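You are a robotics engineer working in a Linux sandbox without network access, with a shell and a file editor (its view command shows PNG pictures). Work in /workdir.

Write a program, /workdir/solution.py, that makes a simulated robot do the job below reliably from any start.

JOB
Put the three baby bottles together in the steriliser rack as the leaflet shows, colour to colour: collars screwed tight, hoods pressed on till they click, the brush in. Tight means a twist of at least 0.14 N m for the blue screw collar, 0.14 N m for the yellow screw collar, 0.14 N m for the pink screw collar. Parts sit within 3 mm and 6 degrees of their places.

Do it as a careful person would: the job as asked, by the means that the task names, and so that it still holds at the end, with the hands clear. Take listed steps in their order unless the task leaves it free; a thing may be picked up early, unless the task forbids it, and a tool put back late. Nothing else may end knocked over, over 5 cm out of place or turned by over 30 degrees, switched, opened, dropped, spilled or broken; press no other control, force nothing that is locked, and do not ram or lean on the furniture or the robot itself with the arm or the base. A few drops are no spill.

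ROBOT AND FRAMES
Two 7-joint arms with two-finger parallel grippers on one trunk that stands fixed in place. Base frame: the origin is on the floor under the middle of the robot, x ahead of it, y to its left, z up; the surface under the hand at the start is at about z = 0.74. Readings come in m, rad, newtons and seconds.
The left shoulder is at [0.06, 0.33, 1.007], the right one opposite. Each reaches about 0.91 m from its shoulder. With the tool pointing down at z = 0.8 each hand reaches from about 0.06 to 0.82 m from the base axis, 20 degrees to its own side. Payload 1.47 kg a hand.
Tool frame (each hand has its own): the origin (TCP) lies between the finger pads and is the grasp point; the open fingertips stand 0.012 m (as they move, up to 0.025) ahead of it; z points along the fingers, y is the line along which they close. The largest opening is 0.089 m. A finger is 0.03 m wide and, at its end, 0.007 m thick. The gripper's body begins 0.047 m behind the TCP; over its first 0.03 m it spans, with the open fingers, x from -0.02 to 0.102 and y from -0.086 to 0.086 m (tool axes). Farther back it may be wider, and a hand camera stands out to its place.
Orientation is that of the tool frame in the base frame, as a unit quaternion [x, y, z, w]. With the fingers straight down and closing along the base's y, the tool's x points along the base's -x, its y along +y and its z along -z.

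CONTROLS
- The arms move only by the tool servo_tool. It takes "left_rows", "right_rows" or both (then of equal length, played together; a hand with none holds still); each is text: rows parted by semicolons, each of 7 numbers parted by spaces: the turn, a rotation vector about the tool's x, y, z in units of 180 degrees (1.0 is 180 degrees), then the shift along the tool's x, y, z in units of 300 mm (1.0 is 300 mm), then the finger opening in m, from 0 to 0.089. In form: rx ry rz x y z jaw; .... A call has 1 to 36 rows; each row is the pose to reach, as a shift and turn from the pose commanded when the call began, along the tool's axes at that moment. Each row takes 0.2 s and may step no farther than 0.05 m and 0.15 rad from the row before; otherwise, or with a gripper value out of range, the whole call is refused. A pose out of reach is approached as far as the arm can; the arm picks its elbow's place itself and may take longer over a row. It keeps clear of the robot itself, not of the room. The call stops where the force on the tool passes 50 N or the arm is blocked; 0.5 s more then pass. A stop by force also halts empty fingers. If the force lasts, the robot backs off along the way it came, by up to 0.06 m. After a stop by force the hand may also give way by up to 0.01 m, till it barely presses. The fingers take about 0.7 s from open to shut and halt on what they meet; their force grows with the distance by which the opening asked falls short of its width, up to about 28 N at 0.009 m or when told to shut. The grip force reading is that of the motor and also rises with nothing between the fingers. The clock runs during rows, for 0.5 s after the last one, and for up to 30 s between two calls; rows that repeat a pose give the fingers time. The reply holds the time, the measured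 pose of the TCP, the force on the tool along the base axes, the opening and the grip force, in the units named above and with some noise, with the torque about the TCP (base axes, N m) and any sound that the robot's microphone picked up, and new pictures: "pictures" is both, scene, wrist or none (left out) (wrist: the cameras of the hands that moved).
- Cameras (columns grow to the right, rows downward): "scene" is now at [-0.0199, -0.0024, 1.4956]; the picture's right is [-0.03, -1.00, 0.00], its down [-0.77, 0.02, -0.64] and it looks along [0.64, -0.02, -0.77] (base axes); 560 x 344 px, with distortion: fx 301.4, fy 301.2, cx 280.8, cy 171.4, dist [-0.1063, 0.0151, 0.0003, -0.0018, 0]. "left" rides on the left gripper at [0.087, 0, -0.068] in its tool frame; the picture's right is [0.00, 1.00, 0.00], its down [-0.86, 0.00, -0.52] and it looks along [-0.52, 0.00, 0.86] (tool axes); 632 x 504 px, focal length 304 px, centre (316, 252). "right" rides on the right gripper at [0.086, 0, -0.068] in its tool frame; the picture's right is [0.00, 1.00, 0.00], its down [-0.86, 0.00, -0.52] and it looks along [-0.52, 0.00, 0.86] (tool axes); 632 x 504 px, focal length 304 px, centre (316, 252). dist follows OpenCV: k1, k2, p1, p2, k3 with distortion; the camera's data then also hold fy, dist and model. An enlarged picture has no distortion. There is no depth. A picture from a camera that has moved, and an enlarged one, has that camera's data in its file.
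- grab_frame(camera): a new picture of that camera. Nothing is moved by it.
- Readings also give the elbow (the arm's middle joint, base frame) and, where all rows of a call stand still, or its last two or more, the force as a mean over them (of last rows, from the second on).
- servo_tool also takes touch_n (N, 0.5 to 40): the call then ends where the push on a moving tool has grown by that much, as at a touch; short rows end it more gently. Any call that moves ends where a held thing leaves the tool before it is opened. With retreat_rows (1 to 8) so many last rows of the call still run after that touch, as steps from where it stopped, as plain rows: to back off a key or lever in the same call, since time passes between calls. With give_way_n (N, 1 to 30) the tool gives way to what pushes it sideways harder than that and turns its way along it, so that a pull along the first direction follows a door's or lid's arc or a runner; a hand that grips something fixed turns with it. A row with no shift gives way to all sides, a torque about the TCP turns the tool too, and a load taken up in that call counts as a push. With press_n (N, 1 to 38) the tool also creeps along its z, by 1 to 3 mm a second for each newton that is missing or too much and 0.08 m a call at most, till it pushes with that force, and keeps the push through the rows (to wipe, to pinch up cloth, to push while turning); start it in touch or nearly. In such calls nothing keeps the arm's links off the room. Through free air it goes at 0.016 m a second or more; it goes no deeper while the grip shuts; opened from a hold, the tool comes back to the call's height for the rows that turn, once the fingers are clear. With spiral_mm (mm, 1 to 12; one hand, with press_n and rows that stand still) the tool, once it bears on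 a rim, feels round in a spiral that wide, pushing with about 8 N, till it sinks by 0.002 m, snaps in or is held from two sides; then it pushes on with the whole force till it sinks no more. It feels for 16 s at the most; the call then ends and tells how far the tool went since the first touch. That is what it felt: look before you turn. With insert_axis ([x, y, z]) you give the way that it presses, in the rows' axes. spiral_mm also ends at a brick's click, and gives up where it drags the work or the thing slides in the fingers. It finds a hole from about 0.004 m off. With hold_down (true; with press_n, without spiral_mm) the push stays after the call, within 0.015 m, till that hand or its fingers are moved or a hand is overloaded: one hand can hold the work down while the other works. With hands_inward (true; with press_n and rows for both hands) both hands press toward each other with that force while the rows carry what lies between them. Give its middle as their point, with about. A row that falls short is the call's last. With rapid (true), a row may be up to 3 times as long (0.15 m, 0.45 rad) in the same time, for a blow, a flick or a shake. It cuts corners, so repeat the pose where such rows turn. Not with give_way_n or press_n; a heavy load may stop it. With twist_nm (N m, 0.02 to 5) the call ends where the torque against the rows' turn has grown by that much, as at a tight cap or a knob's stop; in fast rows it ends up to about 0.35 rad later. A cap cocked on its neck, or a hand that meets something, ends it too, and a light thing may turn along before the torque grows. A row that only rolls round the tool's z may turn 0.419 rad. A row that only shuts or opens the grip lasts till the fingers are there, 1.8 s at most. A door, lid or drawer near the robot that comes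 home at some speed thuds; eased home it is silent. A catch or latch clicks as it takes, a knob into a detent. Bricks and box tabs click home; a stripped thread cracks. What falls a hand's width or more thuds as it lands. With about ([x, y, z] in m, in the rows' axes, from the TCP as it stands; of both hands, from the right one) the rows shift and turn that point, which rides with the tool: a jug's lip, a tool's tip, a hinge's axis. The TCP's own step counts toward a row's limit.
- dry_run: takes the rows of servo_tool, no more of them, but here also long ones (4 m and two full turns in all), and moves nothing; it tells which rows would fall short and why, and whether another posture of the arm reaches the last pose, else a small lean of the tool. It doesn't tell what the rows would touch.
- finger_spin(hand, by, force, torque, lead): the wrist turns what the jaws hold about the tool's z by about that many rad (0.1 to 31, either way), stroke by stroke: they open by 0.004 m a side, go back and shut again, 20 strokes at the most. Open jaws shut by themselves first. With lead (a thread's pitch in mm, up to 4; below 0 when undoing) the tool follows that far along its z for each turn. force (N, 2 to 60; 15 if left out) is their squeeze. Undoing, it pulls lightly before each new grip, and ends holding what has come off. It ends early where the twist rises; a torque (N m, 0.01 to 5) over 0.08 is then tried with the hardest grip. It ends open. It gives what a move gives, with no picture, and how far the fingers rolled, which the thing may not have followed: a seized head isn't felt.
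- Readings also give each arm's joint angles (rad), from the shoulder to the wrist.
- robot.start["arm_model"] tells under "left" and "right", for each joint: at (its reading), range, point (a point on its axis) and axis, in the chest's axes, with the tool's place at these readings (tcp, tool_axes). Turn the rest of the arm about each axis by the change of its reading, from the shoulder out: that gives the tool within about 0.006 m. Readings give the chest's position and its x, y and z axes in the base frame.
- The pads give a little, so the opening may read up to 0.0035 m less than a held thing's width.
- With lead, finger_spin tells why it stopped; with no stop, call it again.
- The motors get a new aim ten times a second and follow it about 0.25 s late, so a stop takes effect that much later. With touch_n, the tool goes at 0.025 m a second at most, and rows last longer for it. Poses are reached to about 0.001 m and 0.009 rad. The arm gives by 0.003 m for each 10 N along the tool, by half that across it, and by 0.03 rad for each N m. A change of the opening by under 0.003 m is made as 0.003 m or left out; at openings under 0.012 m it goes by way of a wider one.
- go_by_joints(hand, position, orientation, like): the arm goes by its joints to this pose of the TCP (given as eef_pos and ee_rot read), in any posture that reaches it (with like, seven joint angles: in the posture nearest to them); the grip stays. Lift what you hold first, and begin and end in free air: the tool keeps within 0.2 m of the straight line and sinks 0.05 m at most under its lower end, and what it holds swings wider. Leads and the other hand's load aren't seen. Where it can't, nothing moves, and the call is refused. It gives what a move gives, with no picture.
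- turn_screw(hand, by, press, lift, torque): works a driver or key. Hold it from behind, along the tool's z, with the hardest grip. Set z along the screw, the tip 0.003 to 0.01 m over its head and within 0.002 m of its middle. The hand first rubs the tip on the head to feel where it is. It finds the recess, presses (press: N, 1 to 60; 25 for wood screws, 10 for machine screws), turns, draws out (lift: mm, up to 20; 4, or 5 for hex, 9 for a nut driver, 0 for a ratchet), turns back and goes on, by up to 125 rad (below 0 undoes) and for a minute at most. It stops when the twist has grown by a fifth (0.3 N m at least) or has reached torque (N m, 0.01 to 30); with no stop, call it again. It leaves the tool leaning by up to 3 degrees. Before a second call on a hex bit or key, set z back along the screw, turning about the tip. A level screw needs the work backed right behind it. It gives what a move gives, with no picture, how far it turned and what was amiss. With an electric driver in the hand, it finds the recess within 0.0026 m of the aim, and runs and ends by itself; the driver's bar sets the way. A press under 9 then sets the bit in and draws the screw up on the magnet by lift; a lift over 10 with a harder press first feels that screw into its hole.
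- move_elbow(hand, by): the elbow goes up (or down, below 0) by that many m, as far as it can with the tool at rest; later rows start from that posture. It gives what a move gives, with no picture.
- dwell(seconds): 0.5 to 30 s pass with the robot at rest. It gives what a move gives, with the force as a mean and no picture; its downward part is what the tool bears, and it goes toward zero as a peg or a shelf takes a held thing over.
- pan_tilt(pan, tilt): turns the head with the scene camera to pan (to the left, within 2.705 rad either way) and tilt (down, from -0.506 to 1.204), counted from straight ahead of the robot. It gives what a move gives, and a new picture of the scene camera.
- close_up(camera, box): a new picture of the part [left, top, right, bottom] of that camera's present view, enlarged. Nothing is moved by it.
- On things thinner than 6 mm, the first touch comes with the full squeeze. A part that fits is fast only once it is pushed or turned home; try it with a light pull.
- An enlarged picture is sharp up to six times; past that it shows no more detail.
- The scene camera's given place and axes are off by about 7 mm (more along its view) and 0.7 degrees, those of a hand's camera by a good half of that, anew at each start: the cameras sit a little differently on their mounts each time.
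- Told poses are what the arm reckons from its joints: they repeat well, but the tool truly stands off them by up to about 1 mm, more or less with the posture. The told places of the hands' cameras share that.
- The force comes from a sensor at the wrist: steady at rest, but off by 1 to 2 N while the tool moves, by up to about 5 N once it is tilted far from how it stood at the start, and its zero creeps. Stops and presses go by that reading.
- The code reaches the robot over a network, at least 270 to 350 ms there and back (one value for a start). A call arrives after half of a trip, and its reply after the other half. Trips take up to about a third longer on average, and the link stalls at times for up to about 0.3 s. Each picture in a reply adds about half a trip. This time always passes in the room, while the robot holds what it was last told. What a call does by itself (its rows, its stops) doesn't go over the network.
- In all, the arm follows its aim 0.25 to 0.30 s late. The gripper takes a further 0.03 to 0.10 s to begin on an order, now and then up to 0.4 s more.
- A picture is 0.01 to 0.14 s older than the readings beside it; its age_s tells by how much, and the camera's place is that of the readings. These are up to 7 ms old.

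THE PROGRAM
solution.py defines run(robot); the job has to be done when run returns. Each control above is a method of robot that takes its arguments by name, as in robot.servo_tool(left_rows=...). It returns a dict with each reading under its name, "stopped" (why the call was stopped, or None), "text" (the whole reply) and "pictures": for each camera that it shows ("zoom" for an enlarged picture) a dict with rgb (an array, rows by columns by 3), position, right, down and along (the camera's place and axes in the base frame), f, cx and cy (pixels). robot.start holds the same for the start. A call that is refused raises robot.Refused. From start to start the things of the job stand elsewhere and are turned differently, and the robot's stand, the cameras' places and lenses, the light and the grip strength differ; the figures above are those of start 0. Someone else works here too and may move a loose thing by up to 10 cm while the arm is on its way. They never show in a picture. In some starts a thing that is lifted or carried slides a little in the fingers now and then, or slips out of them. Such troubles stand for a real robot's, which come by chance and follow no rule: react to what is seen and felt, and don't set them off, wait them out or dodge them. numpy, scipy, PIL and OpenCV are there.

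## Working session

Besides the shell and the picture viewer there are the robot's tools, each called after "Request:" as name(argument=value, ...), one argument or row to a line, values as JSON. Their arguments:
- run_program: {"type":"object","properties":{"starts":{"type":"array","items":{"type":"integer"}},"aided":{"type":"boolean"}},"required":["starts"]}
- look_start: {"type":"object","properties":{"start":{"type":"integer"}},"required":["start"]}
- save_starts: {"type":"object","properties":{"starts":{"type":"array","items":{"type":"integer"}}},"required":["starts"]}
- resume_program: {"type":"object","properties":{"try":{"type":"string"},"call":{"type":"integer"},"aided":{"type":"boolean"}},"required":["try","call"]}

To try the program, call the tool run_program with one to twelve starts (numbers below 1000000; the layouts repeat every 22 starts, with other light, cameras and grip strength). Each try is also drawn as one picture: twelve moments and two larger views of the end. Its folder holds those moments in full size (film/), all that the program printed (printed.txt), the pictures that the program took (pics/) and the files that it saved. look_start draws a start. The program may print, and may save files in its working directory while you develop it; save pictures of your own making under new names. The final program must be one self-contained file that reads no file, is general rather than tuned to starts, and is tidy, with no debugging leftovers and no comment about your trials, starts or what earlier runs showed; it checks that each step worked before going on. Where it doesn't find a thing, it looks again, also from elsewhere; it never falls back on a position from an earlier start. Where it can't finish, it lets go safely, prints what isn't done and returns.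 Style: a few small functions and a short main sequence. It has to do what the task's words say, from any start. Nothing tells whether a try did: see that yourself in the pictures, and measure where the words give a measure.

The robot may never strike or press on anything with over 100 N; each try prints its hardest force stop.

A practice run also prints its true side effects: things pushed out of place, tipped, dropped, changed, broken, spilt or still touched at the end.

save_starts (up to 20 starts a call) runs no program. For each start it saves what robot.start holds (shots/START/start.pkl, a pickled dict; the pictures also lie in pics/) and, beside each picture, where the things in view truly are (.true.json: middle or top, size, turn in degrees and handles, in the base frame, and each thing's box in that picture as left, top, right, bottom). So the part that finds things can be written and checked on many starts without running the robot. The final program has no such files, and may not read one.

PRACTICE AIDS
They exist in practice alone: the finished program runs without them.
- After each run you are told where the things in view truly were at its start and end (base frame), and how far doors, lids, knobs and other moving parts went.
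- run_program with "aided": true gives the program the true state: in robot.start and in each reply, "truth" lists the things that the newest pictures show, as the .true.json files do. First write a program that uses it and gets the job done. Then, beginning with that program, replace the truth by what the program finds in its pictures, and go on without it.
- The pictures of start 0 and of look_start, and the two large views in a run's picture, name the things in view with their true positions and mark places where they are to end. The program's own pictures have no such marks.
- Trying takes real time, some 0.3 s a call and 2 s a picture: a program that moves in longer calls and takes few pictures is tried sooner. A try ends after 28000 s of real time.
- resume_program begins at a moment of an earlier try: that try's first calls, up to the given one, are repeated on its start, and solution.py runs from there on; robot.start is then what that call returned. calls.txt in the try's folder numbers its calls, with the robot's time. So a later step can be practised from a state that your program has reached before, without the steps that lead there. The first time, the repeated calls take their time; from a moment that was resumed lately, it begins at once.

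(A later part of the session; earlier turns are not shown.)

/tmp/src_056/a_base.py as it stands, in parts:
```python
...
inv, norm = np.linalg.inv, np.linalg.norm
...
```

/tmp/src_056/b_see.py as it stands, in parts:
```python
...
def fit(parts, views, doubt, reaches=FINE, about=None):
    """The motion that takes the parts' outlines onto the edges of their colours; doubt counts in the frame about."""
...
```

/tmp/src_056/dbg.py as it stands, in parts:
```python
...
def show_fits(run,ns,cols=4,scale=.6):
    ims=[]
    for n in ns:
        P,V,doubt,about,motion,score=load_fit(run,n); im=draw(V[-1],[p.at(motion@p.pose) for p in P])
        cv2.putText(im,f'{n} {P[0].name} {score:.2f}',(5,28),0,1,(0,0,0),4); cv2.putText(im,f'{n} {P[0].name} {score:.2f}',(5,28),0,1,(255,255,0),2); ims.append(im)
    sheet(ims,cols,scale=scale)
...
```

```bash
cd /workdir; ./t3 056_start90 385 414 150; echo; ./t3 056_start98 74 86 170; grep -n "out of reach\|REFUSED" runs/056_start98/trace.txt | cut -c1-420
```

```text
#385 {l5} p=[0.7053,0.3458,1.0068] F=[0.3,-0.6,-0.3] w=0.0456 
#386 go_by {left} p=[0.5983,0.122,1.0083] F=[0.5,-1.2,-0.3] w=0.0456 
#387 go_by {left} p=[0.4913,-0.1021,1.0081] F=[0.2,-0.9,-0.2] w=0.0456 
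#388 {pic,l2} p=[0.4915,-0.1019,1.008] F=[0.3,-0.9,-0.2] w=0.0456 
 fit281 held pink hood n=1 was=0.66 score=0.66 d=[-0. 0. -0.1] rot=0.1 err=[-0.4 -0.5 -0.8] tilt 0.3/16
 fit285 yellow bottle n=1 was=0.65 score=0.66 d=[-0.4 0.1 0.3] rot=0.0 err=[-0.8 -0. 0.3] tilt 0.0/0
#389 {pic,l3,T6} p=[0.5299,-0.0943,0.9562] F=[0.3,-0.8,0.0] w=0.0456 
 fit286 held pink hood n=1 was=0.66 score=0.67 d=[0.1 0. 0. ] rot=0.0 err=[ 0.1 0.2 -0.6] tilt 0.4/16
 fit290 yellow bottle n=2 was=0.63 score=0.65 d=[-0.3 -0.2 0.4] rot=0.0 err=[-1.1 -0.3 0.4] tilt 0.0/0
#390 {l1,T6} p=[0.5298,-0.0943,0.9563] F=[0.3,-0.8,0.1] w=0.0456 
#391 {l12,T6} p=[0.53,-0.0954,0.9221] F=[0.0,-0.8,0.1] w=0.0491 stopped in row 8: TOUCH
#392 {l4} p=[0.5298,-0.0949,0.9565] F=[-0.1,-0.9,-0.1] w=0.0491 
#393 {pic,l3} p=[0.4909,-0.1015,1.0077] F=[0.1,-0.9,-0.1] w=0.0491 
 fit291 held pink hood n=1 was=0.57 score=0.65 d=[-0.4 -0.1 0.3] rot=0.1 err=[-0.2 -0.2 -0.8] tilt 0.2/16
 fit295 yellow bottle n=1 was=0.63 score=0.66 d=[ 0.1 -0. 0.4] rot=0.0 err=[-1. -0.3 0.4] tilt 0.0/0
#394 {pic,l3,T6} p=[0.5299,-0.0946,0.9557] F=[0.2,-1.0,0.0] w=0.0491 
 fit296 held pink hood n=1 was=0.65 score=0.65 d=[-0. -0. -0.] rot=0.1 err=[-0.3 -0.3 -0.8] tilt 0.1/16
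 fit300 yellow bottle n=2 was=0.64 score=0.65 d=[-0.2 -0.1 0.4] rot=0.0 err=[-1.1 -0.4 0.4] tilt 0.0/0
#395 {l1,T6} p=[0.5298,-0.0946,0.9556] F=[0.1,-1.1,0.0] w=0.0491 
#396 {l12,T6} p=[0.5312,-0.0956,0.9221] F=[0.0,-1.6,1.5] w=0.0491 stopped in row 8: TOUCH
#397 {l4} p=[0.5311,-0.095,0.9549] F=[0.3,-1.0,-0.3] w=0.0491 
#398 {pic,l3} p=[0.4915,-0.102,1.0077] F=[-0.1,-1.1,-0.3] w=0.0491 
 fit301 held pink hood n=1 was=0.65 score=0.65 d=[-0.1 -0. -0. ] rot=0.1 err=[-0.7 0.2 -0.8] tilt 0.3/16
 fit305 yellow bottle n=1 was=0.63 score=0.65 d=[0.1 0.1 0.5] rot=0.0 err=[-1.1 -0.3 0.5] tilt 0.0/0
#399 {pic,l3,T6} p=[0.5297,-0.0946,0.956] F=[0.1,-0.9,-0.2] w=0.0491 
 fit306 held pink hood n=1 was=0.65 score=0.65 d=[-0. 0. 0.] rot=0.1 err=[-0.5 -0.3 -0.4] tilt 0.3/16
 fit310 yellow bottle n=2 was=0.62 score=0.64 d=[-0.1 -0.1 0.4] rot=0.0 err=[-1.2 -0.3 0.4] tilt 0.0/0
#400 {l1,T6} p=[0.5296,-0.0946,0.9561] F=[0.1,-1.0,-0.2] w=0.0491 
#401 {l12,T6} p=[0.5284,-0.0964,0.9216] F=[0.1,-1.1,-0.1] w=0.0491 stopped in row 8: TOUCH
#402 {l4} p=[0.529,-0.0964,0.956] F=[0.4,-0.8,-0.6] w=0.0491 
#403 {pic,l3} p=[0.4915,-0.1019,1.0077] F=[0.0,-0.7,0.2] w=0.0491 
 fit311 held pink hood n=1 was=0.65 score=0.66 d=[-0. -0. 0.] rot=0.1 err=[-0.7 -0.7 -0.8] tilt 0.3/16
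 fit315 yellow bottle n=1 was=0.64 score=0.67 d=[ 0.1 -0.2 0.6] rot=0.0 err=[-1.1 -0.5 0.6] tilt 0.0/0
#404 {pic,l3,T6} p=[0.5297,-0.094,0.9555] F=[-0.1,-1.0,-0.1] w=0.0491 
 fit316 held pink hood n=1 was=0.66 score=0.66 d=[-0. 0. -0.] rot=0.1 err=[-0.5 0.2 -1. ] tilt 0.4/16
 fit320 yellow bottle n=2 was=0.61 score=0.65 d=[-0.4 -0.1 0.5] rot=0.0 err=[-1.5 -0.6 0.5] tilt 0.0/0
#405 {l1,T6} p=[0.5295,-0.0942,0.9557] F=[-0.1,-1.0,-0.1] w=0.0491 
#406 {l12,T6} p=[0.5299,-0.0933,0.9208] F=[0.0,-0.8,0.0] w=0.0491 stopped in row 8: TOUCH
#407 {l4} p=[0.5299,-0.0939,0.9565] F=[0.0,-0.8,-0.1] w=0.0491 
#408 {pic,l3} p=[0.4907,-0.1021,1.0087] F=[0.1,-0.8,-0.4] w=0.0491 
 fit321 held pink hood n=1 was=0.65 score=0.65 d=[0. 0. 0.] rot=0.1 err=[-0.5 0.1 -0.8] tilt 0.0/16
 fit325 yellow bottle n=1 was=0.59 score=0.66 d=[0.2 0.2 0.6] rot=0.0 err=[-1.2 -0.4 0.6] tilt 0.0/0
#409 {pic,l3,T6} p=[0.529,-0.095,0.9559] F=[0.2,-0.7,-0.1] w=0.0491 
 fit326 held pink hood n=1 was=0.65 score=0.65 d=[-0. -0. -0.] rot=0.1 err=[-0.2 0.2 -0.6] tilt 0.1/16
 fit330 yellow bottle n=2 was=0.62 score=0.66 d=[-0.3 -0.2 0.5] rot=0.0 err=[-1.5 -0.6 0.5] tilt 0.0/0
#410 {l1,T6} p=[0.529,-0.0951,0.9559] F=[0.2,-0.6,-0.1] w=0.0491 
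#411 {l12,T6} p=[0.5289,-0.0977,0.9221] F=[0.0,-0.8,-0.4] w=0.0491 stopped in row 8: TOUCH
#412 {l4} p=[0.5282,-0.0979,0.9557] F=[0.1,-0.5,-0.8] w=0.0491 
 TROUBLE the pink hood does not go in
 way left cost=1.4 w=0.049 slant=61 tilt=39 p=[0.7799 0.3514 0.7811]
#413 {l2} p=[0.529,-0.0973,1.0061] F=[0.0,-0.5,-0.2] w=0.0491 
#414 go_by {left} p=[0.7803,0.3518,1.0058] F=[-0.1,-0.7,0.0] w=0.0491 

#74 {pic,r7} p=[0.5283,0.1296,0.9537] F=[0.1,0.3,0.1] w=0.0644 
 fit59 blue bottle n=1 was=0.00 score=0.00 d=[0. 0. 0.] rot=0.0 err=[-0.6 -1.9 0. ] tilt 0.0/0
 fit60 blue bottle n=1 was=0.00 score=0.00 d=[0. 0. 0.] rot=0.0 err=[-0.6 -1.9 0. ] tilt 0.0/0
 == bottle pink #74
 way left cost=3.0 w=0.055 slant=45 tilt=44 p=[ 0.3698 -0.1664 0.774 ]
#75 go_by {right} p=[0.2993,-0.3566,1.0594] F=[0.2,0.5,0.1] w=0.0644 
#76 go_by {left} p=[0.3415,-0.1178,0.9453] F=[-0.1,-0.2,0.2] w=0.0888 
#77 {pic,l3} p=[0.3401,-0.1179,0.8739] F=[0.3,-0.8,0.4] w=0.0648 
 fit61 pink bottle n=1 was=0.29 score=0.87 d=[-0.4 0.8 -2.3] rot=1.6 err=[-0.1 -0.6 -1.3] tilt 90.9/90
#78 {pic,l3,T6} p=[0.3534,-0.1383,0.7993] F=[0.4,0.1,0.2] w=0.0648 
 fit62 pink bottle n=2 was=0.90 score=0.92 d=[ 0.4 -0.4 -0.6] rot=0.3 err=[ 0.2 -0.9 -1.9] tilt 91.3/90
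#79 {l2,T6} p=[0.3697,-0.1662,0.773] F=[0.2,-0.3,0.3] w=0.0648 
#80 {l1} p=[0.3695,-0.1659,0.773] F=[-0.1,0.0,0.4] w=0.0548 
#81 {pic,l4} p=[0.3697,-0.1654,0.8232] F=[0.1,-0.5,-0.1] w=0.0548 
 fit63 held pink bottle n=1 was=0.71 score=0.84 d=[ 0.1 -0.3 -0.9] rot=0.4 err=[ 0.2 -0.3 -0.7] tilt 90.8/90
 way left cost=0.9 w=0.055 slant=44 tilt=44 p=[ 0.5386 -0.0466 0.8366]
#82 {l3} p=[0.3694,-0.1657,0.9479] F=[0.4,-0.5,-0.2] w=0.0548 
 REFUSED
#83 {l17} p=[0.5136,-0.0967,0.9348] F=[0.3,-0.3,-0.6] w=0.0548 left hand out of reach,approached as far as the arm can: row 14 (row 14: the arm is stretched; short by 0.0
#84 {pic,l5} p=[0.5131,-0.0959,0.9355] F=[0.3,-0.2,-0.3] w=0.0548 left hand out of reach,approached as far as the arm can: row 1 (row 1: the arm is stretched; short by 0.
 TROUBLE the left hand falls short
 way left cost=2.9 w=0.055 slant=44 tilt=45 p=[ 0.3699 -0.1666 0.7754]
#85 {l2} p=[0.5122,-0.0938,0.949] F=[0.0,-0.5,-0.7] w=0.0548 left hand out of reach,approached as far as the arm can: row 1 (row 1: the arm is stretched; short by 0.031 m
#86 go_by {left} p=[0.4649,-0.1197,1.0259] F=[-0.1,-0.1,0.2] w=0.0548 
204:    REFUSED go_by_joints {'position': [0.514, -0.066, 0.947], 'like': [0.977, 0.487, 0.002, 1.585, -0.824, 1.259, -1.164], 'orientation': [-0.298, 0.877, 0.12, 0.358]} it found no way there; nothing moved
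205:#83 t=268.9 real=361 servo {'left_rows': 17} p=[0.5136, -0.0967, 0.9348] F=[0.3, -0.3, -0.6] M=[0.06, 0.02, 0.02] w=0.0548 g=27.8 q=[1.19, 1.28, -1.24, 0.45, -2.61, -1.35, 1.78] left hand out of reach, approached as far as the arm can: row 14 (row 14: the arm is stretched; short by 0.007 m and 0.105 rad)
206:#84 t=270.1 real=364 servo {'pictures': 'wrist', 'left_rows': 5} p=[0.5131, -0.0959, 0.9355] F=[0.3, -0.2, -0.3] M=[0.02, 0.05, 0.01] w=0.0548 g=27.6 q=[1.18, 1.29, -1.25, 0.42, -2.6, -1.36, 1.77] left hand out of reach, approached as far as the arm can: row 1 (row 1: the arm is stretched; short by 0.007 m and 0.105 rad)
216:#85 t=273.2 real=368 servo {'left_rows': 2} p=[0.5122, -0.0938, 0.949] F=[0.0, -0.5, -0.7] M=[0.07, -0.01, 0.03] w=0.0548 g=27.8 q=[1.19, 1.29, -1.39, 0.44, -2.47, -1.39, 1.72] left hand out of reach, approached as far as the arm can: row 1 (row 1: the arm is stretched; short by 0.031 m and 0.0 rad)
219:    REFUSED go_by_joints {'position': [0.37, -0.167, 1.025], 'like': [1.021, -0.034, 0.003, 2.284, 0.136, 0.108, -0.149], 'orientation': [0.801, -0.461, 0.332, 0.191]} it found no way there; nothing moved
```

```bash
cd /workdir; ./t3 056_start89 148 164 150; echo ...; ./t3 056_start89 172 222 150
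```

```text
#148 {l1} p=[0.5434,0.0527,0.9231] F=[0.0,0.1,-0.1] w=0.0401 
#149 {pic,l7} p=[0.5476,0.0504,1.0428] F=[0.2,0.0,-0.1] w=0.0401 
 fit147 teat n=1 was=0.52 score=0.65 d=[ 2. -1.7 2.8] rot=0.1 err=[ 1.2 -0.6 2.8] tilt 0.1/0
 fit148 teat n=1 was=0.52 score=0.68 d=[ 3. -2.4 5.3] rot=0.6 err=[ 2.2 -1.3 5.3] tilt 0.6/0
 == teat pink #149
 way left cost=2.2 w=0.030 slant=45 tilt=23 p=[0.7914 0.3555 0.7822]
#150 go_by {left} p=[0.7774,0.3839,0.896] F=[-0.7,-0.5,-0.5] w=0.0401 
#151 {pic,l2} p=[0.7775,0.3836,0.8959] F=[-0.5,-0.5,-0.6] w=0.0401 
 fit149 teat n=1 was=0.38 score=0.82 d=[1. 0.8 0.3] rot=3.7 err=[-0.5 0.1 0.2] tilt 33.0/29
#152 {pic,l3,T6} p=[0.7878,0.3704,0.8252] F=[-0.5,-0.5,-0.3] w=0.0401 
 fit150 teat n=2 was=0.87 score=0.87 d=[ 0. -0.1 -0. ] rot=1.0 err=[-0.5 0.1 0.2] tilt 32.4/29
#153 {l2,T6} p=[0.7931,0.3557,0.7825] F=[-0.2,-0.3,0.2] w=0.0401 
#154 {l1} p=[0.7929,0.3554,0.7825] F=[-0.3,-0.5,0.2] w=0.0207 
#155 {pic,l4} p=[0.7927,0.356,0.8328] F=[-0.4,-0.1,-0.2] w=0.0207 
 fit151 held teat n=1 was=0.67 score=0.78 d=[-0.5 -0.3 -0.1] rot=1.0 err=[-1. 0.1 0.1] tilt 33.5/30
 way left cost=0.9 w=0.030 slant=46 tilt=46 p=[ 0.5475 -0.0341 0.9095]
#156 {l2} p=[0.7742,0.3526,0.8818] F=[-0.7,-0.6,-0.2] w=0.0207 
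#157 go_by {left} p=[0.5674,-0.0099,0.9935] F=[-0.4,-0.8,-0.2] w=0.0207 
#158 {pic,l2} p=[0.5678,-0.0087,0.9934] F=[-0.9,-0.1,-0.8] w=0.0207 
 fit155 held teat n=1 was=0.55 score=0.53 d=[-0.5 -0.6 -0.3] rot=0.1 err=[-0.1 -0.1 -0.4] tilt 0.1/4
 fit159 yellow bottle n=1 was=0.65 score=0.81 d=[3.2 0.4 1.6] rot=0.0 err=[3.4 1.5 1.6] tilt 0.0/0
#159 {pic,l3,T6} p=[0.5478,-0.0353,0.9317] F=[-0.7,-0.3,-0.7] w=0.0207 
 fit160 held teat n=1 was=0.46 score=0.48 d=[ 0.1 0.2 -0.7] rot=0.0 err=[ 0.5 1.1 -1.4] tilt 0.1/4
 fit164 yellow bottle n=2 was=0.53 score=0.76 d=[-0.9 1. 0.6] rot=0.0 err=[1.8 1.1 0.6] tilt 0.0/0
#160 {l2,T6} p=[0.5448,-0.0384,0.9339] F=[-0.3,-0.4,-0.7] w=0.0207 
#161 {l1,T6} p=[0.5455,-0.0395,0.9235] F=[-0.9,0.0,0.4] w=0.0207 stopped in row 1: TOUCH
#162 {l1} p=[0.5454,-0.0395,0.9234] F=[-0.5,-0.2,-0.2] w=0.0401 
#163 {pic,l7} p=[0.574,-0.0028,1.028] F=[-0.9,-0.4,-0.4] w=0.0401 
 fit165 teat n=1 was=0.06 score=0.32 d=[-3.7 -8.5 6.8] rot=0.1 err=[1.2 0.7 0.8] tilt 0.1/26
 fit166 teat n=1 was=0.06 score=0.87 d=[-3.9 -8.8 7.1] rot=27.1 err=[0.9 0.4 1.1] tilt 28.2/26
 TROUBLE the part does not sit in its place
#164 go_by {left} p=[0.2995,0.4617,1.06] F=[0.1,-0.1,-0.2] w=0.0401 
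...
#172 go_by {left} p=[0.518,-0.066,1.0324] F=[0.7,0.1,0.4] w=0.0887 
#173 {pic,l2} p=[0.5186,-0.0652,1.0327] F=[0.5,-0.1,0.1] w=0.0405 
 fit171 teat n=1 was=0.43 score=0.78 d=[-3.9 -8.9 5.1] rot=17.2 err=[-4.3 -9.4 5.2] tilt 42.8/26
#174 {pic,l4,T6} p=[0.5125,-0.0828,0.9577] F=[0.9,0.1,0.1] w=0.0405 
 fit172 teat n=2 was=0.52 score=0.75 d=[ 3.7 6. -3.8] rot=12.2 err=[-0.6 -3.4 1.4] tilt 30.9/26
#175 {l3,T6} p=[0.5348,-0.0583,0.9162] F=[0.5,0.1,0.0] w=0.0405 
#176 {l1} p=[0.5345,-0.0587,0.9171] F=[0.4,0.2,1.0] w=0.0299 
#177 {pic,l4} p=[0.5346,-0.0586,0.9665] F=[0.5,0.1,-0.1] w=0.0303 
 fit173 held teat n=1 was=0.58 score=0.75 d=[ 0.5 4.4 -1.5] rot=5.7 err=[-0.1 1.1 -0.7] tilt 25.9/27
 way left cost=0.1 w=0.030 slant=9 tilt=9 p=[0.5438 0.1462 0.9138]
#178 go_by {left} p=[0.5369,0.1492,1.0105] F=[-0.2,-0.2,-0.4] w=0.0303 
#179 {pic,l2} p=[0.5369,0.1491,1.0108] F=[-0.3,0.0,0.0] w=0.0303 
 fit177 held teat n=1 was=0.72 score=0.72 d=[-0.1 0. -0.1] rot=0.0 err=[-0.5 0.1 -1.1] tilt 0.2/1
 fit181 yellow bottle n=1 was=0.62 score=0.71 d=[0.5 0.8 0.6] rot=0.0 err=[0. 0. 0.6] tilt 0.0/0
#180 {pic,l3,T6} p=[0.5454,0.1475,0.9367] F=[0.0,0.0,-0.1] w=0.0303 
 fit182 held teat n=1 was=0.68 score=0.70 d=[ 0.3 -0.1 0. ] rot=0.1 err=[-0.6 0.4 -1.1] tilt 0.1/1
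 fit186 yellow bottle n=2 was=0.62 score=0.69 d=[-0.5 0.3 0.2] rot=0.0 err=[0.1 0.1 0.2] tilt 0.0/0
#181 {l1,T6} p=[0.5443,0.1472,0.9368] F=[-0.2,-0.3,-0.1] w=0.0303 
#182 {l1,T6} p=[0.5457,0.1466,0.9133] F=[-0.2,-0.1,4.4] w=0.0303 
#183 {l1} p=[0.5453,0.1467,0.9132] F=[0.0,-0.1,-0.2] w=0.0405 
#184 {pic,l7} p=[0.5321,0.1514,1.0288] F=[-0.2,-0.1,-0.1] w=0.0405 
 fit187 teat n=1 was=0.65 score=0.66 d=[-0.1 -0.2 0.3] rot=0.0 err=[-1.5 -0.2 0.3] tilt 0.0/0
 fit188 teat n=1 was=0.65 score=0.70 d=[ 0.9 -2.9 2.9] rot=5.5 err=[-0.5 -2.9 2.9] tilt 5.5/0
 == teat pink #184
 way left cost=5.4 w=0.030 slant=97 tilt=12 p=[0.4054 0.3329 0.773 ]
#185 go_by {left} p=[0.3884,0.3359,0.8913] F=[0.1,-0.3,0.0] w=0.0405 
#186 {pic,l2} p=[0.3889,0.3355,0.8914] F=[0.0,-0.1,0.0] w=0.0405 
 fit189 teat n=1 was=0.75 score=0.83 d=[0.5 0.3 0.2] rot=1.7 err=[0. 0. 2.] tilt 110.8/111
#187 {pic,l3,T6} p=[0.3947,0.335,0.8168] F=[0.0,0.2,-0.3] w=0.0405 
 fit190 teat n=2 was=0.88 score=0.88 d=[-0. -0.1 -0. ] rot=0.4 err=[-0. -0. 2.] tilt 111.1/111
#188 {l2,T6} p=[0.4054,0.3331,0.7717] F=[0.0,0.0,-0.1] w=0.0405 
#189 {l1} p=[0.4052,0.3332,0.7716] F=[-0.2,0.0,0.6] w=0.0207 
#190 {pic,l4} p=[0.4042,0.3332,0.8222] F=[-0.3,-0.2,0.1] w=0.0207 
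 fit191 held teat n=1 was=0.54 score=0.70 d=[ 0.7 -0.1 0.7] rot=3.8 err=[ 0.3 -0.1 2. ] tilt 115.0/112
 way left cost=3.6 w=0.030 slant=101 tilt=101 p=[ 0.5219 -0.0438 0.8976]
#191 {l4} p=[0.4043,0.3337,0.9719] F=[0.0,-0.7,0.0] w=0.0207 
#192 go_by {left} p=[0.4412,0.1423,0.9721] F=[1.3,0.7,0.1] w=0.0207 
#193 go_by {left} p=[0.4774,-0.0481,0.9713] F=[1.9,1.2,-1.2] w=0.0207 
#194 {pic,l2} p=[0.4779,-0.0474,0.9423] F=[1.5,1.3,-1.1] w=0.0207 
 fit195 held teat n=1 was=0.71 score=0.70 d=[-0.1 -0. -0.1] rot=0.1 err=[-0.9 0.4 -0.4] tilt 0.0/3
 fit199 yellow bottle n=1 was=0.39 score=0.84 d=[-0.8 0.5 -0.9] rot=0.0 err=[-0.4 0.5 -0.9] tilt 0.0/0
#195 {pic,l3,T6} p=[0.5205,-0.0425,0.9204] F=[1.5,1.2,-0.5] w=0.0207 
 fit200 held teat n=1 was=0.44 score=0.43 d=[ 0.2 0. -0.3] rot=0.1 err=[-1. 0.3 -0.5] tilt 0.1/3
 fit204 yellow bottle n=2 was=0.45 score=0.84 d=[-2.1 -0.3 -0.6] rot=0.0 err=[ 0.1 0.6 -0.6] tilt 0.0/0
#196 {l1,T6} p=[0.5219,-0.0425,0.9205] F=[1.6,1.3,-0.7] w=0.0207 
#197 {l1,T6} p=[0.522,-0.0435,0.9103] F=[1.7,1.0,-0.6] w=0.0207 stopped in row 1: TOUCH
#198 {l1} p=[0.5221,-0.0436,0.9102] F=[1.8,1.1,-1.0] w=0.0401 
#199 {pic,l6} p=[0.4437,-0.0501,0.9356] F=[1.6,0.9,-0.9] w=0.0401 
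 fit205 teat n=1 was=0.12 score=0.31 d=[-1.5 -1.5 1.5] rot=0.0 err=[-11.4 -0.6 -4.5] tilt 0.0/25
 fit206 teat n=1 was=0.12 score=0.72 d=[ 6. -1. 4.1] rot=25.5 err=[-3.9 -0.1 -1.9] tilt 26.5/25
 TROUBLE the part does not sit in its place
#200 {l4} p=[0.4432,-0.0505,1.0852] F=[1.7,1.6,-0.8] w=0.0401 
#201 go_by {left} p=[0.3721,0.206,1.0851] F=[1.6,0.9,0.3] w=0.0401 
#202 go_by {left} p=[0.2992,0.4621,1.0855] F=[0.1,0.1,0.0] w=0.0401 
#203 {l1} p=[0.2997,0.4617,1.06] F=[-0.1,0.1,0.0] w=0.0401 
 fit207 teat n=4 was=0.70 score=0.73 d=[ 0.6 0.3 -0.2] rot=0.1 err=[-1.1 0.1 -0.2] tilt 0.1/0
 fit208 teat n=4 was=0.70 score=0.74 d=[ 0.7 0.3 -0. ] rot=0.8 err=[-1. 0.1 -0. ] tilt 0.8/0
 fit209 teat n=4 was=0.51 score=0.82 d=[ 1.6 -0.3 1.2] rot=0.2 err=[-1.1 -0.5 1.2] tilt 0.2/0
 fit210 teat n=4 was=0.51 score=0.84 d=[ 1.7 -0.3 1.1] rot=1.0 err=[-0.9 -0.5 1.1] tilt 1.0/0
 survey #209 rack [0.5414 0.0528 0.76 ] 7 loose; 9 done
 == teat pink #209
 way right cost=0.2 w=0.030 slant=15 tilt=9 p=[ 0.5536 -0.0439 0.9161]
#210 go_by {left} p=[0.2996,0.4626,1.0595] F=[0.0,-0.1,-0.4] w=0.0884 
#211 go_by {right} p=[0.5644,-0.0503,1.0353] F=[0.0,0.2,0.0] w=0.0887 
#212 {pic,r2} p=[0.5644,-0.0508,1.0354] F=[0.0,0.2,0.0] w=0.0401 
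 fit211 teat n=1 was=0.66 score=0.77 d=[-0.4 -2.9 4.1] rot=8.3 err=[-1.5 -3.7 4.5] tilt 18.9/25
#213 {pic,r3,T6} p=[0.5532,-0.0563,0.9651] F=[0.3,0.3,-0.2] w=0.0401 
 fit212 teat n=2 was=0.75 score=0.86 d=[ 1.7 -0.4 -0.3] rot=3.5 err=[ 0.2 -4.1 4.3] tilt 22.3/25
#214 {r2,T6} p=[0.5541,-0.0483,0.9196] F=[0.2,0.4,-0.1] w=0.0401 
#215 {r1} p=[0.5542,-0.0485,0.92] F=[0.0,0.2,0.8] w=0.0286 
#216 {pic,r4} p=[0.5545,-0.0486,0.9702] F=[0.3,0.6,-0.3] w=0.0289 
 fit213 held teat n=1 was=0.13 score=0.56 d=[ 0.7 0.8 -4.9] rot=7.8 err=[ 1.2 -2.3 -0.5] tilt 29.1/25
 way right cost=0.2 w=0.030 slant=23 tilt=23 p=[ 0.5351 -0.0458 0.9135]
#217 go_by {right} p=[0.5202,-0.0548,1.0069] F=[-0.1,0.3,-0.1] w=0.0289 
#218 {pic,r2} p=[0.5209,-0.0551,1.0075] F=[0.0,0.4,-0.1] w=0.0289 
 fit217 held teat n=1 was=0.47 score=0.49 d=[ 0.3 -0. -0. ] rot=0.1 err=[ 1.4 -0.5 0.9] tilt 0.2/6
 fit221 yellow bottle n=1 was=0.56 score=0.68 d=[ 0.6 -0.4 -1.7] rot=0.0 err=[-0.1 -0.6 -1.7] tilt 0.0/0
#219 {pic,r3,T6} p=[0.5346,-0.0466,0.936] F=[0.1,0.3,-0.1] w=0.0289 
 fit222 held teat n=1 was=0.51 score=0.51 d=[0.2 0.1 0.3] rot=0.0 err=[ 1.4 -0.9 0.8] tilt 0.3/6
 fit226 yellow bottle n=2 was=0.64 score=0.67 d=[-0.1 0.2 -1.2] rot=0.0 err=[-0.3 -0.6 -1.2] tilt 0.0/0
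#220 {r1,T6} p=[0.5345,-0.0465,0.9362] F=[0.0,0.3,0.0] w=0.0289 
#221 {r1,T6} p=[0.5348,-0.0456,0.916] F=[0.0,0.4,0.6] w=0.0289 stopped in row 1: TOUCH
#222 {r1} p=[0.5348,-0.0466,0.9159] F=[0.2,0.2,0.0] w=0.0405 
```

```bash
cd /workdir; ./t3 056_start90 376 386 170; grep "fit27[7-9]\|fit28[0-4]\|fit29[1-4]" runs/056_start90/trace.txt; src/py <<'E'
show_fits('056_start90',[275,276,277,281,291,293],3,.8)
E
cat src/b_see.py
```

```text
#376 {r1} p=[0.5367,0.009,0.9173] F=[-0.2,0.2,-0.5] w=0.0601 
#377 {pic,r7} p=[0.5079,0.0338,1.0282] F=[0.0,0.2,-0.4] w=0.0601 
 fit273 yellow hood n=1 was=0.71 score=0.76 d=[ 1. -0.6 -0.6] rot=0.1 err=[ 0.6 -0.7 -0.6] tilt 0.1/0
 fit274 yellow hood n=1 was=0.71 score=0.75 d=[0.3 0.1 0. ] rot=1.1 err=[-0.2 -0.1 0. ] tilt 1.1/0
 == hood pink #377
 way left cost=2.6 w=0.049 slant=45 tilt=26 p=[0.783 0.3627 0.7831]
#378 go_by {right} p=[0.2995,-0.4058,1.0602] F=[-0.9,-0.4,0.3] w=0.0601 
#379 go_by {left} p=[0.7645,0.3918,0.8944] F=[0.2,-0.9,-0.1] w=0.0628 
#380 {pic,l2} p=[0.7645,0.3915,0.8953] F=[0.3,-0.9,-0.1] w=0.0588 
 fit275 pink hood n=1 was=0.44 score=0.68 d=[ 2.8 -0.9 -0.5] rot=3.4 err=[ 0.8 -0.4 -0.3] tilt 23.7/27
#381 {pic,l3,T6} p=[0.7728,0.38,0.821] F=[0.6,-0.8,-0.2] w=0.0588 
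 fit276 pink hood n=2 was=0.60 score=0.70 d=[-1.1 0.8 1.4] rot=3.7 err=[-0.3 0.5 1.1] tilt 26.9/27
#382 {l2,T6} p=[0.7863,0.3616,0.7834] F=[0.3,-0.8,0.0] w=0.0588 
#383 {l1} p=[0.786,0.3617,0.7828] F=[0.4,-0.9,-0.1] w=0.0456 
#384 {pic,l4} p=[0.7859,0.3619,0.8331] F=[0.4,-0.8,-0.3] w=0.0456 
 fit277 held pink hood n=1 was=0.57 score=0.59 d=[-0.3 0.1 0.9] rot=2.2 err=[ 0.6 -0.1 1.5] tilt 25.2/27
 way left cost=1.7 w=0.049 slant=61 tilt=61 p=[ 0.5302 -0.0945 0.9117]
#385 {l5} p=[0.7053,0.3458,1.0068] F=[0.3,-0.6,-0.3] w=0.0456 
#386 go_by {left} p=[0.5983,0.122,1.0083] F=[0.5,-1.2,-0.3] w=0.0456 
      fit277 held pink hood n=1 was=0.57 score=0.59 d=[-0.3  0.1  0.9] rot=2.2 err=[ 0.6 -0.1  1.5] tilt 25.2/27
      fit278 held pink hood n=1 was=0.57 score=0.59 d=[-0.3  0.1  0.9] rot=2.2 err=[ 0.6 -0.1  1.5] tilt 25.2/27
      fit279 held pink hood n=1 was=0.41 score=0.59 d=[-2.5  0.9 -0.7] rot=9.0 err=[ 0.7 -0.2  1.5] tilt 25.0/27
      fit280 held pink hood n=1 was=0.44 score=0.66 d=[ 1.1 -0.8  0.5] rot=4.8 err=[-0.5  0.  -0.2] tilt 41.6/27
      fit281 held pink hood n=1 was=0.66 score=0.66 d=[-0.   0.  -0.1] rot=0.1 err=[-0.4 -0.5 -0.8] tilt 0.3/16
      fit282 held pink hood n=1 was=0.66 score=0.66 d=[0.2 0.1 0. ] rot=0.4 err=[-0.2 -0.4 -0.7] tilt 0.6/16
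      fit283 held pink hood n=1 was=0.44 score=0.60 d=[-1.3 -0.2 -0.8] rot=7.2 err=[-0.6 -0.5  1.2] tilt 18.5/16
      fit284 held pink hood n=1 was=0.29 score=0.66 d=[1.9 0.4 2.6] rot=10.9 err=[-0.1 -0.4 -0.7] tilt 0.6/16
      fit291 held pink hood n=1 was=0.57 score=0.65 d=[-0.4 -0.1  0.3] rot=0.1 err=[-0.2 -0.2 -0.8] tilt 0.2/16
      fit292 held pink hood n=1 was=0.57 score=0.65 d=[-0.6 -0.1  0.2] rot=0.4 err=[-0.5 -0.3 -0.9] tilt 0.2/16
      fit293 held pink hood n=1 was=0.52 score=0.60 d=[-2.  -0.4 -0.7] rot=7.1 err=[-0.8 -0.3  1. ] tilt 18.3/16
      fit294 held pink hood n=1 was=0.17 score=0.66 d=[1.1 0.2 2.8] rot=11.7 err=[-0.4 -0.2 -0.8] tilt 0.1/16
# ---------------------------------------------------------------- seeing

def sample(image, pixels):
    u = (pixels - .5).astype(np.float32)
    return cv2.remap(image, u[..., 0], u[..., 1], cv2.INTER_LINEAR, borderMode=cv2.BORDER_CONSTANT)


def peak(gain, offsets):
    """Where the gain peaks along each line, to a fraction of a pixel."""
    near = np.abs(offsets - offsets[gain.argmax(1), None]) < 1.6
    weight = np.maximum(gain - gain.max(1, keepdims=True) / 2, 0) * near + 1e-9
    return (weight * offsets).sum(1) / weight.sum(1)


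def white_balance(rgb):
    """Gains that turn the commonest light colour, the table's, to grey."""
    pixels = rgb[::4, ::4].reshape(-1, 3) + 1.
    pixels = pixels[(pixels.min(1) > 70) & (pixels.max(1) < 250)]
    tints, tint = np.log(pixels[:, ::2] / pixels[:, 1:2]), np.array([.03, -.06])
    for radius in (.25, .12, .06, .04):
        near = np.abs(tints - tint).max(1) < radius
        tint = np.median(tints[near], 0) if near.any() else tint
    return np.exp(-np.array([tint[0], 0, tint[1]], np.float32))


def find_mount(picture, width):
    """The camera's true place on the gripper, from the outline of the open fingers in its picture."""
    def pixel(points, error):
        q = (points - CAMERA[:3, 3] - error[:3]) @ CAMERA[:3, :3] @ turn(error[3:])
        return q[..., :2] / q[..., 2:] * picture['f'] + [picture['cx'], picture['cy']]

    points = np.linspace(FINGER_EDGES[:, :3], FINGER_EDGES[:, 3:], 12).reshape(-1, 3) + Y * width / 2
    along = points + np.tile(FINGER_EDGES[:, 3:] - FINGER_EDGES[:, :3], (12, 1)) * .01
    inside = 0 * points + [.003, width / 2 + .005, -.006]
    points, along, inside = (np.vstack([a, a * [1, -1, 1]]) for a in (points, along, inside))
    error, grey = np.zeros(6), picture['rgb'].max(2).astype(np.float32)
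    u = pixel(points, error)
    n = (pixel(along, error) - u)[:, ::-1] * [1, -1]
    n *= (np.sign(((u - pixel(inside, error)) * n).sum(1)) / norm(n, axis=1))[:, None]
    shifts = np.array(list(itertools.product(np.linspace(-.011, .011, 23), repeat=3)))
    dark, u = cv2.GaussianBlur(np.clip(grey, 35, 75), (0, 0), 2), pixel(points - shifts[:, None], error)
    error[:3] = shifts[(sample(dark, u + 3 * n) - sample(dark, u - 3 * n)).mean(1).argmax()]
    for reach in (6, 4, 4):
        u, offsets = pixel(points, error), np.arange(-reach, reach + .01, .25)
        lines = sample(grey, u[:, None] + n[:, None] * offsets[:, None])
        rise = np.maximum(lines[:, 6:] - lines[:, :-6], 0) * (lines[:, :-6] < 70)
        edge, found = u + n * peak(rise, offsets[3:-3])[:, None], rise.max(1) > 15
        error = least_squares(lambda e: np.r_[((pixel(points, e) - edge) * n).sum(1) * found / .4, e / .004],
                              error, loss='soft_l1', x_scale=.001).x
    return frame(CAMERA[:3, :3] @ turn(error[3:]), CAMERA[:3, 3] + error[:3]) @ LENS


OCTAGON = np.array([X, Y, (X + Y) / 2 ** .5, (X - Y) / 2 ** .5, UP]).T


def hidden(eye, points, boxes):
    """Which of the lines from the eye to the points pass through one of the boxes."""
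    cuts = (boxes - eye) / (points - eye + 1e-12)[:, None, None]
    enter, leave = cuts.min(2).max(2), cuts.max(2).min(2)
    return ((enter < leave) & (leave > 0) & (enter < .98)).any(1)


class View:
    """A picture of a hand camera with its colour masks. Its things and screens (pose, boxes) hide what lies behind."""

    def __init__(self, picture, tcp, width, mount, gains):
        axes = np.array([picture['right'], picture['down'], picture['along']]).T
        self.tool = frame(Rotation.from_matrix(axes @ CAMERA[:3, :3].T).as_matrix(), tcp)
        self.axes, self.eye = (self.tool @ mount)[:3, :3], (self.tool @ mount)[:3, 3]
        self.focal, self.centre = picture['f'], np.array([picture['cx'], picture['cy']])
        self.size = np.array(picture['rgb'].shape[1::-1])
        self.things, self.screens = [], [(self.tool, gripper_boxes(width, inset=0)[:-2])]
        self.rgb = cv2.GaussianBlur(picture['rgb'].astype(np.float32), (0, 0), .7) * gains / 255
        hue, saturation, value = cv2.split(cv2.cvtColor(self.rgb, cv2.COLOR_RGB2HSV))
        hue, saturation = (hue + 60) % 360 - 60, saturation * (saturation * value > .05)
        self.masks, self.faint = ({colour: ((hue > low) & (hue <= high) & (saturation > least * share)) * np.uint8(255)
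                                   for colour, (low, high, least) in HUES.items()} for share in (1, .55))
        self.open = np.full(hue.shape, 255, np.uint8)
        for box in self.screens[0][1]:
            hull = cv2.convexHull(self.pixel(carry(self.tool, corners([box]))).astype(np.int32))
            cv2.fillConvexPoly(self.open, hull, 0)

    def pixel(self, points):
        q = (points - self.eye) @ self.axes
        return q[..., :2] / np.maximum(q[..., 2:], .008) * self.focal + self.centre

    def among(self, things, point):
        """The same view, in which the things near the point hide what lies behind them."""
        view = copy.copy(self)
        view.things = [thing for thing in things if norm((thing.middle - point)[:2]) < .25]
        return view

    def shows(self, points, part=None):
        """Which of the points, those of the part, lie in the picture and before every screen and every other thing."""
        u = self.pixel(points)
        shown = ((u > 5) & (u < self.size - 5)).all(1)
        for pose, boxes in self.screens:
            shown &= ~hidden(carry(inv(pose), self.eye), carry(inv(pose), points), boxes)
        for thing in self.things if part else []:
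            inside = thing.shape.radius <= part.shape.radius and part.middle[2] < thing.top < part.top + .01
            if not inside or norm((thing.middle - part.middle)[:2]) > .02:
                shown &= ~hidden(*(carry(inv(thing.pose), p) @ OCTAGON for p in (self.eye, points)), thing.shape.prisms)
        return shown


def outline(part, shape, view):
    """The outline of a coloured layer of the part in a view: points, outward normals and lengths in pixels."""
    mesh = carry(part.pose, shape.mesh)
    u = view.pixel(mesh)
    low, high = (np.clip(c, 0, view.size).astype(int) for c in (u.min((0, 1)) - 4, u.max((0, 1)) + 5))
    facing = ((carry(inv(part.pose), view.eye) - shape.faces) * shape.normals).sum(-1) > 0
    front = facing & shape.coloured[:, None]
    if (high - low).min() < 6 or not front.any() or part.end_on(view.eye):
        return np.zeros((0, 3)), np.zeros((0, 2)), np.zeros(0)
    drawn, a = np.zeros((high - low)[::-1], np.uint8), ((u - low - .5) * 16).astype(np.int32)
    b = np.roll(a, -1, 1)
    for faces, shade in (front, 255), (facing & shape.white[:, None], 128):
        for quad in np.stack([a[:-1], b[:-1], b[1:], a[1:]], 2)[faces]:
            cv2.fillConvexPoly(drawn, quad, shade, cv2.LINE_8, 4)
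    rims, flanks = np.diff(front, axis=0, prepend=False, append=False), front != np.roll(front, 1, 1)
    starts, ends = np.vstack([mesh[rims], mesh[:-1][flanks]]), np.vstack([np.roll(mesh, -1, 1)[rims], mesh[1:][flanks]])
    points, n = (starts + ends) / 2, (view.pixel(ends) - view.pixel(starts))[:, ::-1] * [1, -1]
    length = norm(n, axis=1) + 1e-9
    n /= length[:, None]
    side = sample(drawn, view.pixel(points)[:, None] - low + n[:, None] * [[-1.8], [1.8]]) @ [1., -1.]
    keep = (np.abs(side) > 180) & (length > .3) & view.shows(points, part)
    return points[keep], n[keep] * np.sign(side[keep, None]), length[keep]


Edges = namedtuple('Edges', 'view points normals length miss found scale')


def edges(parts, views, reach):
    """For each part and view, how far outside the outline the colour's edge lies (miss), searched within reach."""
    for part, view in itertools.product(parts, views):
        points, n, length = map(np.concatenate, zip(*(outline(part, layer, view) for layer in part.shape.layers)))
        if len(points):
            scale = view.focal / ((points.mean(0) - view.eye) @ view.axes[:, 2])
            span = np.clip(reach * scale, 3, 40)
            offsets = np.arange(-span - 2, span + 2.01, .5)
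            lines = view.pixel(points)[:, None] + n[:, None] * offsets[:, None]
            glancing = part.kind == 'bottle' and part.end_on(view.eye, .55)  # its bands look pale from there
            mask = sample((view.faint if glancing else view.masks)[part.colour], lines) / 255
            rgb, offsets = sample(view.rgb, lines), offsets[4:-4]
            if len(part.shape.layers) > 1:
                tint = rgb @ np.cos(np.radians(np.mean(HUES[part.colour][:2]) - np.array([0, 120, 240])))
                gain = np.maximum(tint[:, 3:-5] - tint[:, 5:-3], 0) * (tint[:, :-8] > 0)
            else:
                gain = norm(rgb[:, 5:-3] - rgb[:, 3:-5], axis=2) * np.maximum(mask[:, :-8] - mask[:, 8:], 0)
            gain /= 1 + (offsets / span) ** 2
            yield Edges(view, points, n, length / scale, (peak(gain, offsets) + .28) / scale, gain.max(1) > .012, scale)


# How far a fit may be expected to shift along and turn about x, y and z, and the reaches of its rounds.
FREE, RESTING = (.01, .01, .01, .3, .3, .3), (.01, .01, .002, .2, .2, .2)
STANDING, SEATED = (.005, .005, .0001, .0002, .0002, .05), (.002, .002, .002, .005, .005, .02)
HELD, SLIPPED = (.001, .0002, .001, .003, .008, .003), (.004, .0003, .004, .005, .12, .005)
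STACKED = (.004, .004, .001, .0002, .0002, .03)
COARSE, FINE = (.012, .008, .005), (.005, .003, .002, .0015)
# The agreements from which a part counts as found anew and as seen where it was expected, and below which as gone.
SURE, LIKELY, GONE = .4, .3, .33


def fit(parts, views, doubt, reaches=FINE, about=None):
    """The motion that takes the parts' outlines onto the edges of their colours; doubt counts in the frame about."""
    about = frame(p=np.mean([part.middle for part in parts], 0)) if about is None else about
    prior, total, motion, axes = np.diag(1 / np.square(doubt)), np.zeros(6), np.eye(4), about[:3, :3].T
    if len(parts) == 1:  # a round part's spin about its own axis does not show, so it is left as it is
        prior[3:, 3:] += np.outer(*[axes @ parts[0].pose[:3, 2]] * 2) * 1e9
    for reach in reaches:
        pivot, rows = carry(motion, about[:3, 3]), [np.zeros((0, 9))]
        for e in edges([part.at(motion @ part.pose) for part in parts], views, reach):
            steps = np.stack([a + 0 * e.points for a in axes] + [np.cross(a, e.points - pivot) for a in axes])
            slopes = ((e.view.pixel(e.points + steps * 1e-4) - e.view.pixel(e.points)) * e.normals).sum(-1) / 1e-4
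            noise = np.full(len(e.miss), max(.0003, .5 / e.scale))
            rows.append(np.c_[slopes.T / e.scale, e.miss, e.length * e.found / .004, noise])
        rows, step = np.vstack(rows), np.zeros(6)
        slopes, (miss, weight, noise) = rows[:, :6], rows[:, 6:].T
        for share in (1, .5, .25):
            w = weight / noise ** 2 / (1 + ((miss - slopes @ step) / np.maximum(noise, reach * share)) ** 2) ** 2
            step = np.linalg.solve(slopes.T * w @ slopes + prior, slopes.T * w @ miss - prior @ total)
        total += step
        motion = frame(turn(step[3:] @ axes), pivot + step[:3] @ axes) @ moved(motion, -pivot)
    return motion


def fitted(part, views, *how):
    return part.at(fit([part], views, *how) @ part.pose)


def agreement(parts, views, default=0.):
    """The share of the visible outlines that lies on edges of their colours; default if next to nothing shows."""
    hit, seen = .02 * default, .02
    for e in edges(parts, views, .002):
        seen += e.length.sum()
        hit += (e.length * e.found / (1 + (e.miss / max(1 / e.scale, .0007)) ** 4)).sum()
    return hit / seen


def track(parts, views, doubt, about=None):
    """The agreement and the motion of the better of a narrow and a wide fit."""
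    motions = [fit(parts, views, doubt, reaches, about) for reaches in (FINE, COARSE + FINE)]
    scores = [agreement([part.at(motion @ part.pose) for part in parts], views) for motion in motions]
    return max(scores), motions[np.argmax(scores)]


def votes(views, colour, points):
    """For each point of a grid, the share of the views open to it that show the colour there."""
    hits = seen = np.zeros(points.shape[:-1], np.float32)
    for view in views:
        u = view.pixel(points)
        hits, seen = hits + sample(view.masks[colour] & view.open, u) / 255, seen + sample(view.open, u) / 255
    return hits / (seen + .5)


def level_grid(z):
    x, y = np.meshgrid(np.arange(.2, 1.05, .004), np.arange(-.7, .8, .004), indexing='ij')
    return np.stack([x, y, z + 0 * x], -1).astype(np.float32)


def spots(views, colour):
    """Places near the table where most views show the colour, the clearest first."""
    share = np.max([votes(views, colour, level_grid(z)) for z in np.arange(TABLE + .008, TABLE + .06, .008)], 0)
    share = cv2.GaussianBlur((share ** 3).astype(np.float32), (0, 0), 4.5)
    tops = (share > .02) & (share == cv2.dilate(share, np.ones((7, 7), np.uint8)))
    return level_grid(0)[tops][np.argsort(-share[tops])]
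```

View /workdir/v.png

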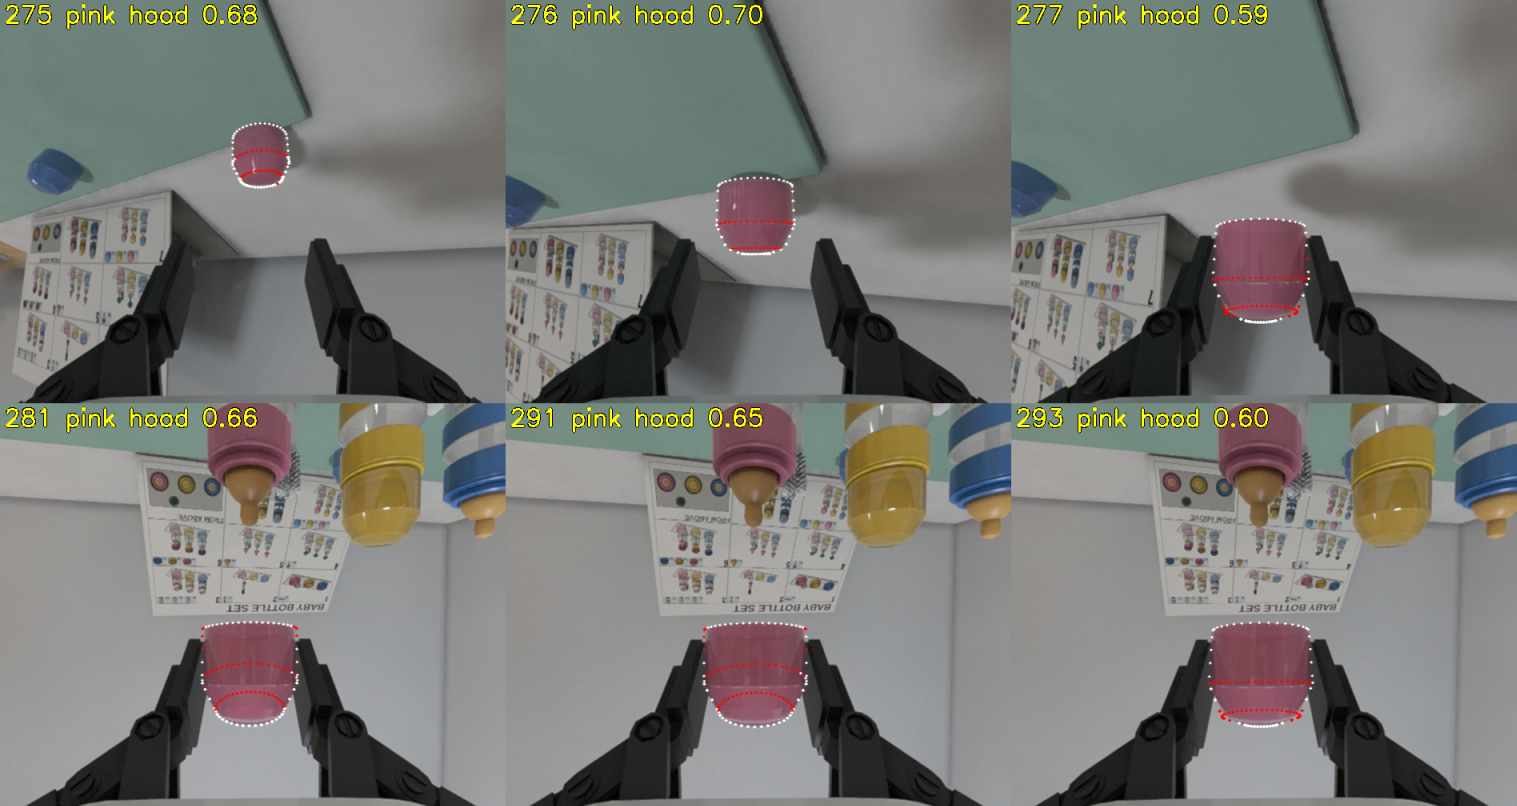

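```bash
cd /workdir; cat > dev/pen.py <<'E'
import glob,re,numpy as np,collections
G=[]
for d in sorted(glob.glob('/workdir/runs/04[567]_*')+glob.glob('/workdir/runs/05[5-9]_*')+glob.glob('/workdir/runs/06*')):
    g=[]
    for l in open(d+'/trace.txt'):
        m=re.search(r'fit(\d+) held (.*) n=1 was=(\S+) score=(\S+) d=\[(.*?)\] rot=(\S+) err=\[(.*?)\] tilt (\S+)/(\d+)',l)
        if m:
            g.append((int(m[1]),m[2].split()[-1],float(m[3]),float(m[4]),float(m[6]),np.linalg.norm(np.array(m[7].split(),float)),abs(float(m[8])-float(m[9]))))
            if len(g)==4: G.append((d[-12:],g)); g=[]
        elif l.startswith('#'): g=[]
print(len(G))
for p in [(0,.05,.06,.06),(0,.05,.08,.08),(0,.05,.1,.1),(0,.05,.13,.13),(0,.08,.13,.13),(0,.05,9,9)]:
    E=collections.defaultdict(list)
    for d,g in G:
        i=np.argmax([x[3]-q for x,q in zip(g,p)]); E[g[0][1]].append(g[i][6])
    print(p,' '.join(f"{k}:{np.mean(v):.2f}/{(np.array(v)>6).sum()}" for k,v in E.items()))
p=(0,.05,.06,.06)
for d,g in G:
    i=np.argmax([x[3]-q for x,q in zip(g,p)])
    if i>1: print(d,g[0][0],g[0][1],'gain %.2f'%(g[i][3]-max(g[0][3],g[1][3]-.05)),'err first %.0f second %.0f chosen %.0f'%(g[0][6],g[1][6],g[i][6]))
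E
python3 dev/pen.py
```

```text
2759
(0, 0.05, 0.06, 0.06) brush:0.33/0 bottle:0.27/0 vent:1.26/5 teat:1.44/2 collar:0.77/0 hood:0.77/11
(0, 0.05, 0.08, 0.08) brush:0.33/0 bottle:0.27/0 vent:1.25/5 teat:1.37/2 collar:0.77/0 hood:0.74/10
(0, 0.05, 0.1, 0.1) brush:0.33/0 bottle:0.27/0 vent:1.24/5 teat:1.36/2 collar:0.77/0 hood:0.74/10
(0, 0.05, 0.13, 0.13) brush:0.33/0 bottle:0.27/0 vent:1.24/5 teat:1.36/2 collar:0.77/0 hood:0.74/10
(0, 0.08, 0.13, 0.13) brush:0.33/0 bottle:0.27/0 vent:1.26/6 teat:1.32/2 collar:0.77/0 hood:0.74/10
(0, 0.05, 9, 9) brush:0.33/0 bottle:0.27/0 vent:1.24/5 teat:1.36/2 collar:0.77/0 hood:0.74/10
/045_start23 127 teat gain 0.06 err first 0 second 3 chosen 2
/045_start24 151 teat gain 0.06 err first 0 second 4 chosen 5
/045_start27 131 teat gain 0.06 err first 9 second 3 chosen 5
/045_start27 145 teat gain 0.08 err first 1 second 1 chosen 3
/045_start30 113 vent gain 0.11 err first 2 second 0 chosen 5
/046_start28 101 vent gain 0.08 err first 6 second 2 chosen 2
/046_start36 163 teat gain 0.06 err first 1 second 1 chosen 0
/046_start40 170 vent gain 0.08 err first 0 second 2 chosen 2
/047_start45 155 teat gain 0.06 err first 0 second 4 chosen 6
/047_start45 164 teat gain 0.08 err first 0 second 1 chosen 3
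/047_start50 150 teat gain 0.06 err first 0 second 3 chosen 3
/047_start53 169 teat gain 0.07 err first 0 second 2 chosen 5
/047_start56 159 teat gain 0.07 err first 0 second 4 chosen 5
/047_start60 97 vent gain 0.06 err first 1 second 2 chosen 4
/047_start60 160 teat gain 0.06 err first 1 second 2 chosen 2
/055_start73 113 vent gain 0.07 err first 1 second 1 chosen 5
/055_start73 142 teat gain 0.06 err first 1 second 0 chosen 2
/055_start83 143 teat gain 0.08 err first 0 second 4 chosen 6
/055_start83 161 teat gain 0.06 err first 0 second 3 chosen 4
056_start100 133 teat gain 0.07 err first 1 second 3 chosen 4
/056_start90 277 hood gain 0.07 err first 2 second 2 chosen 15
```

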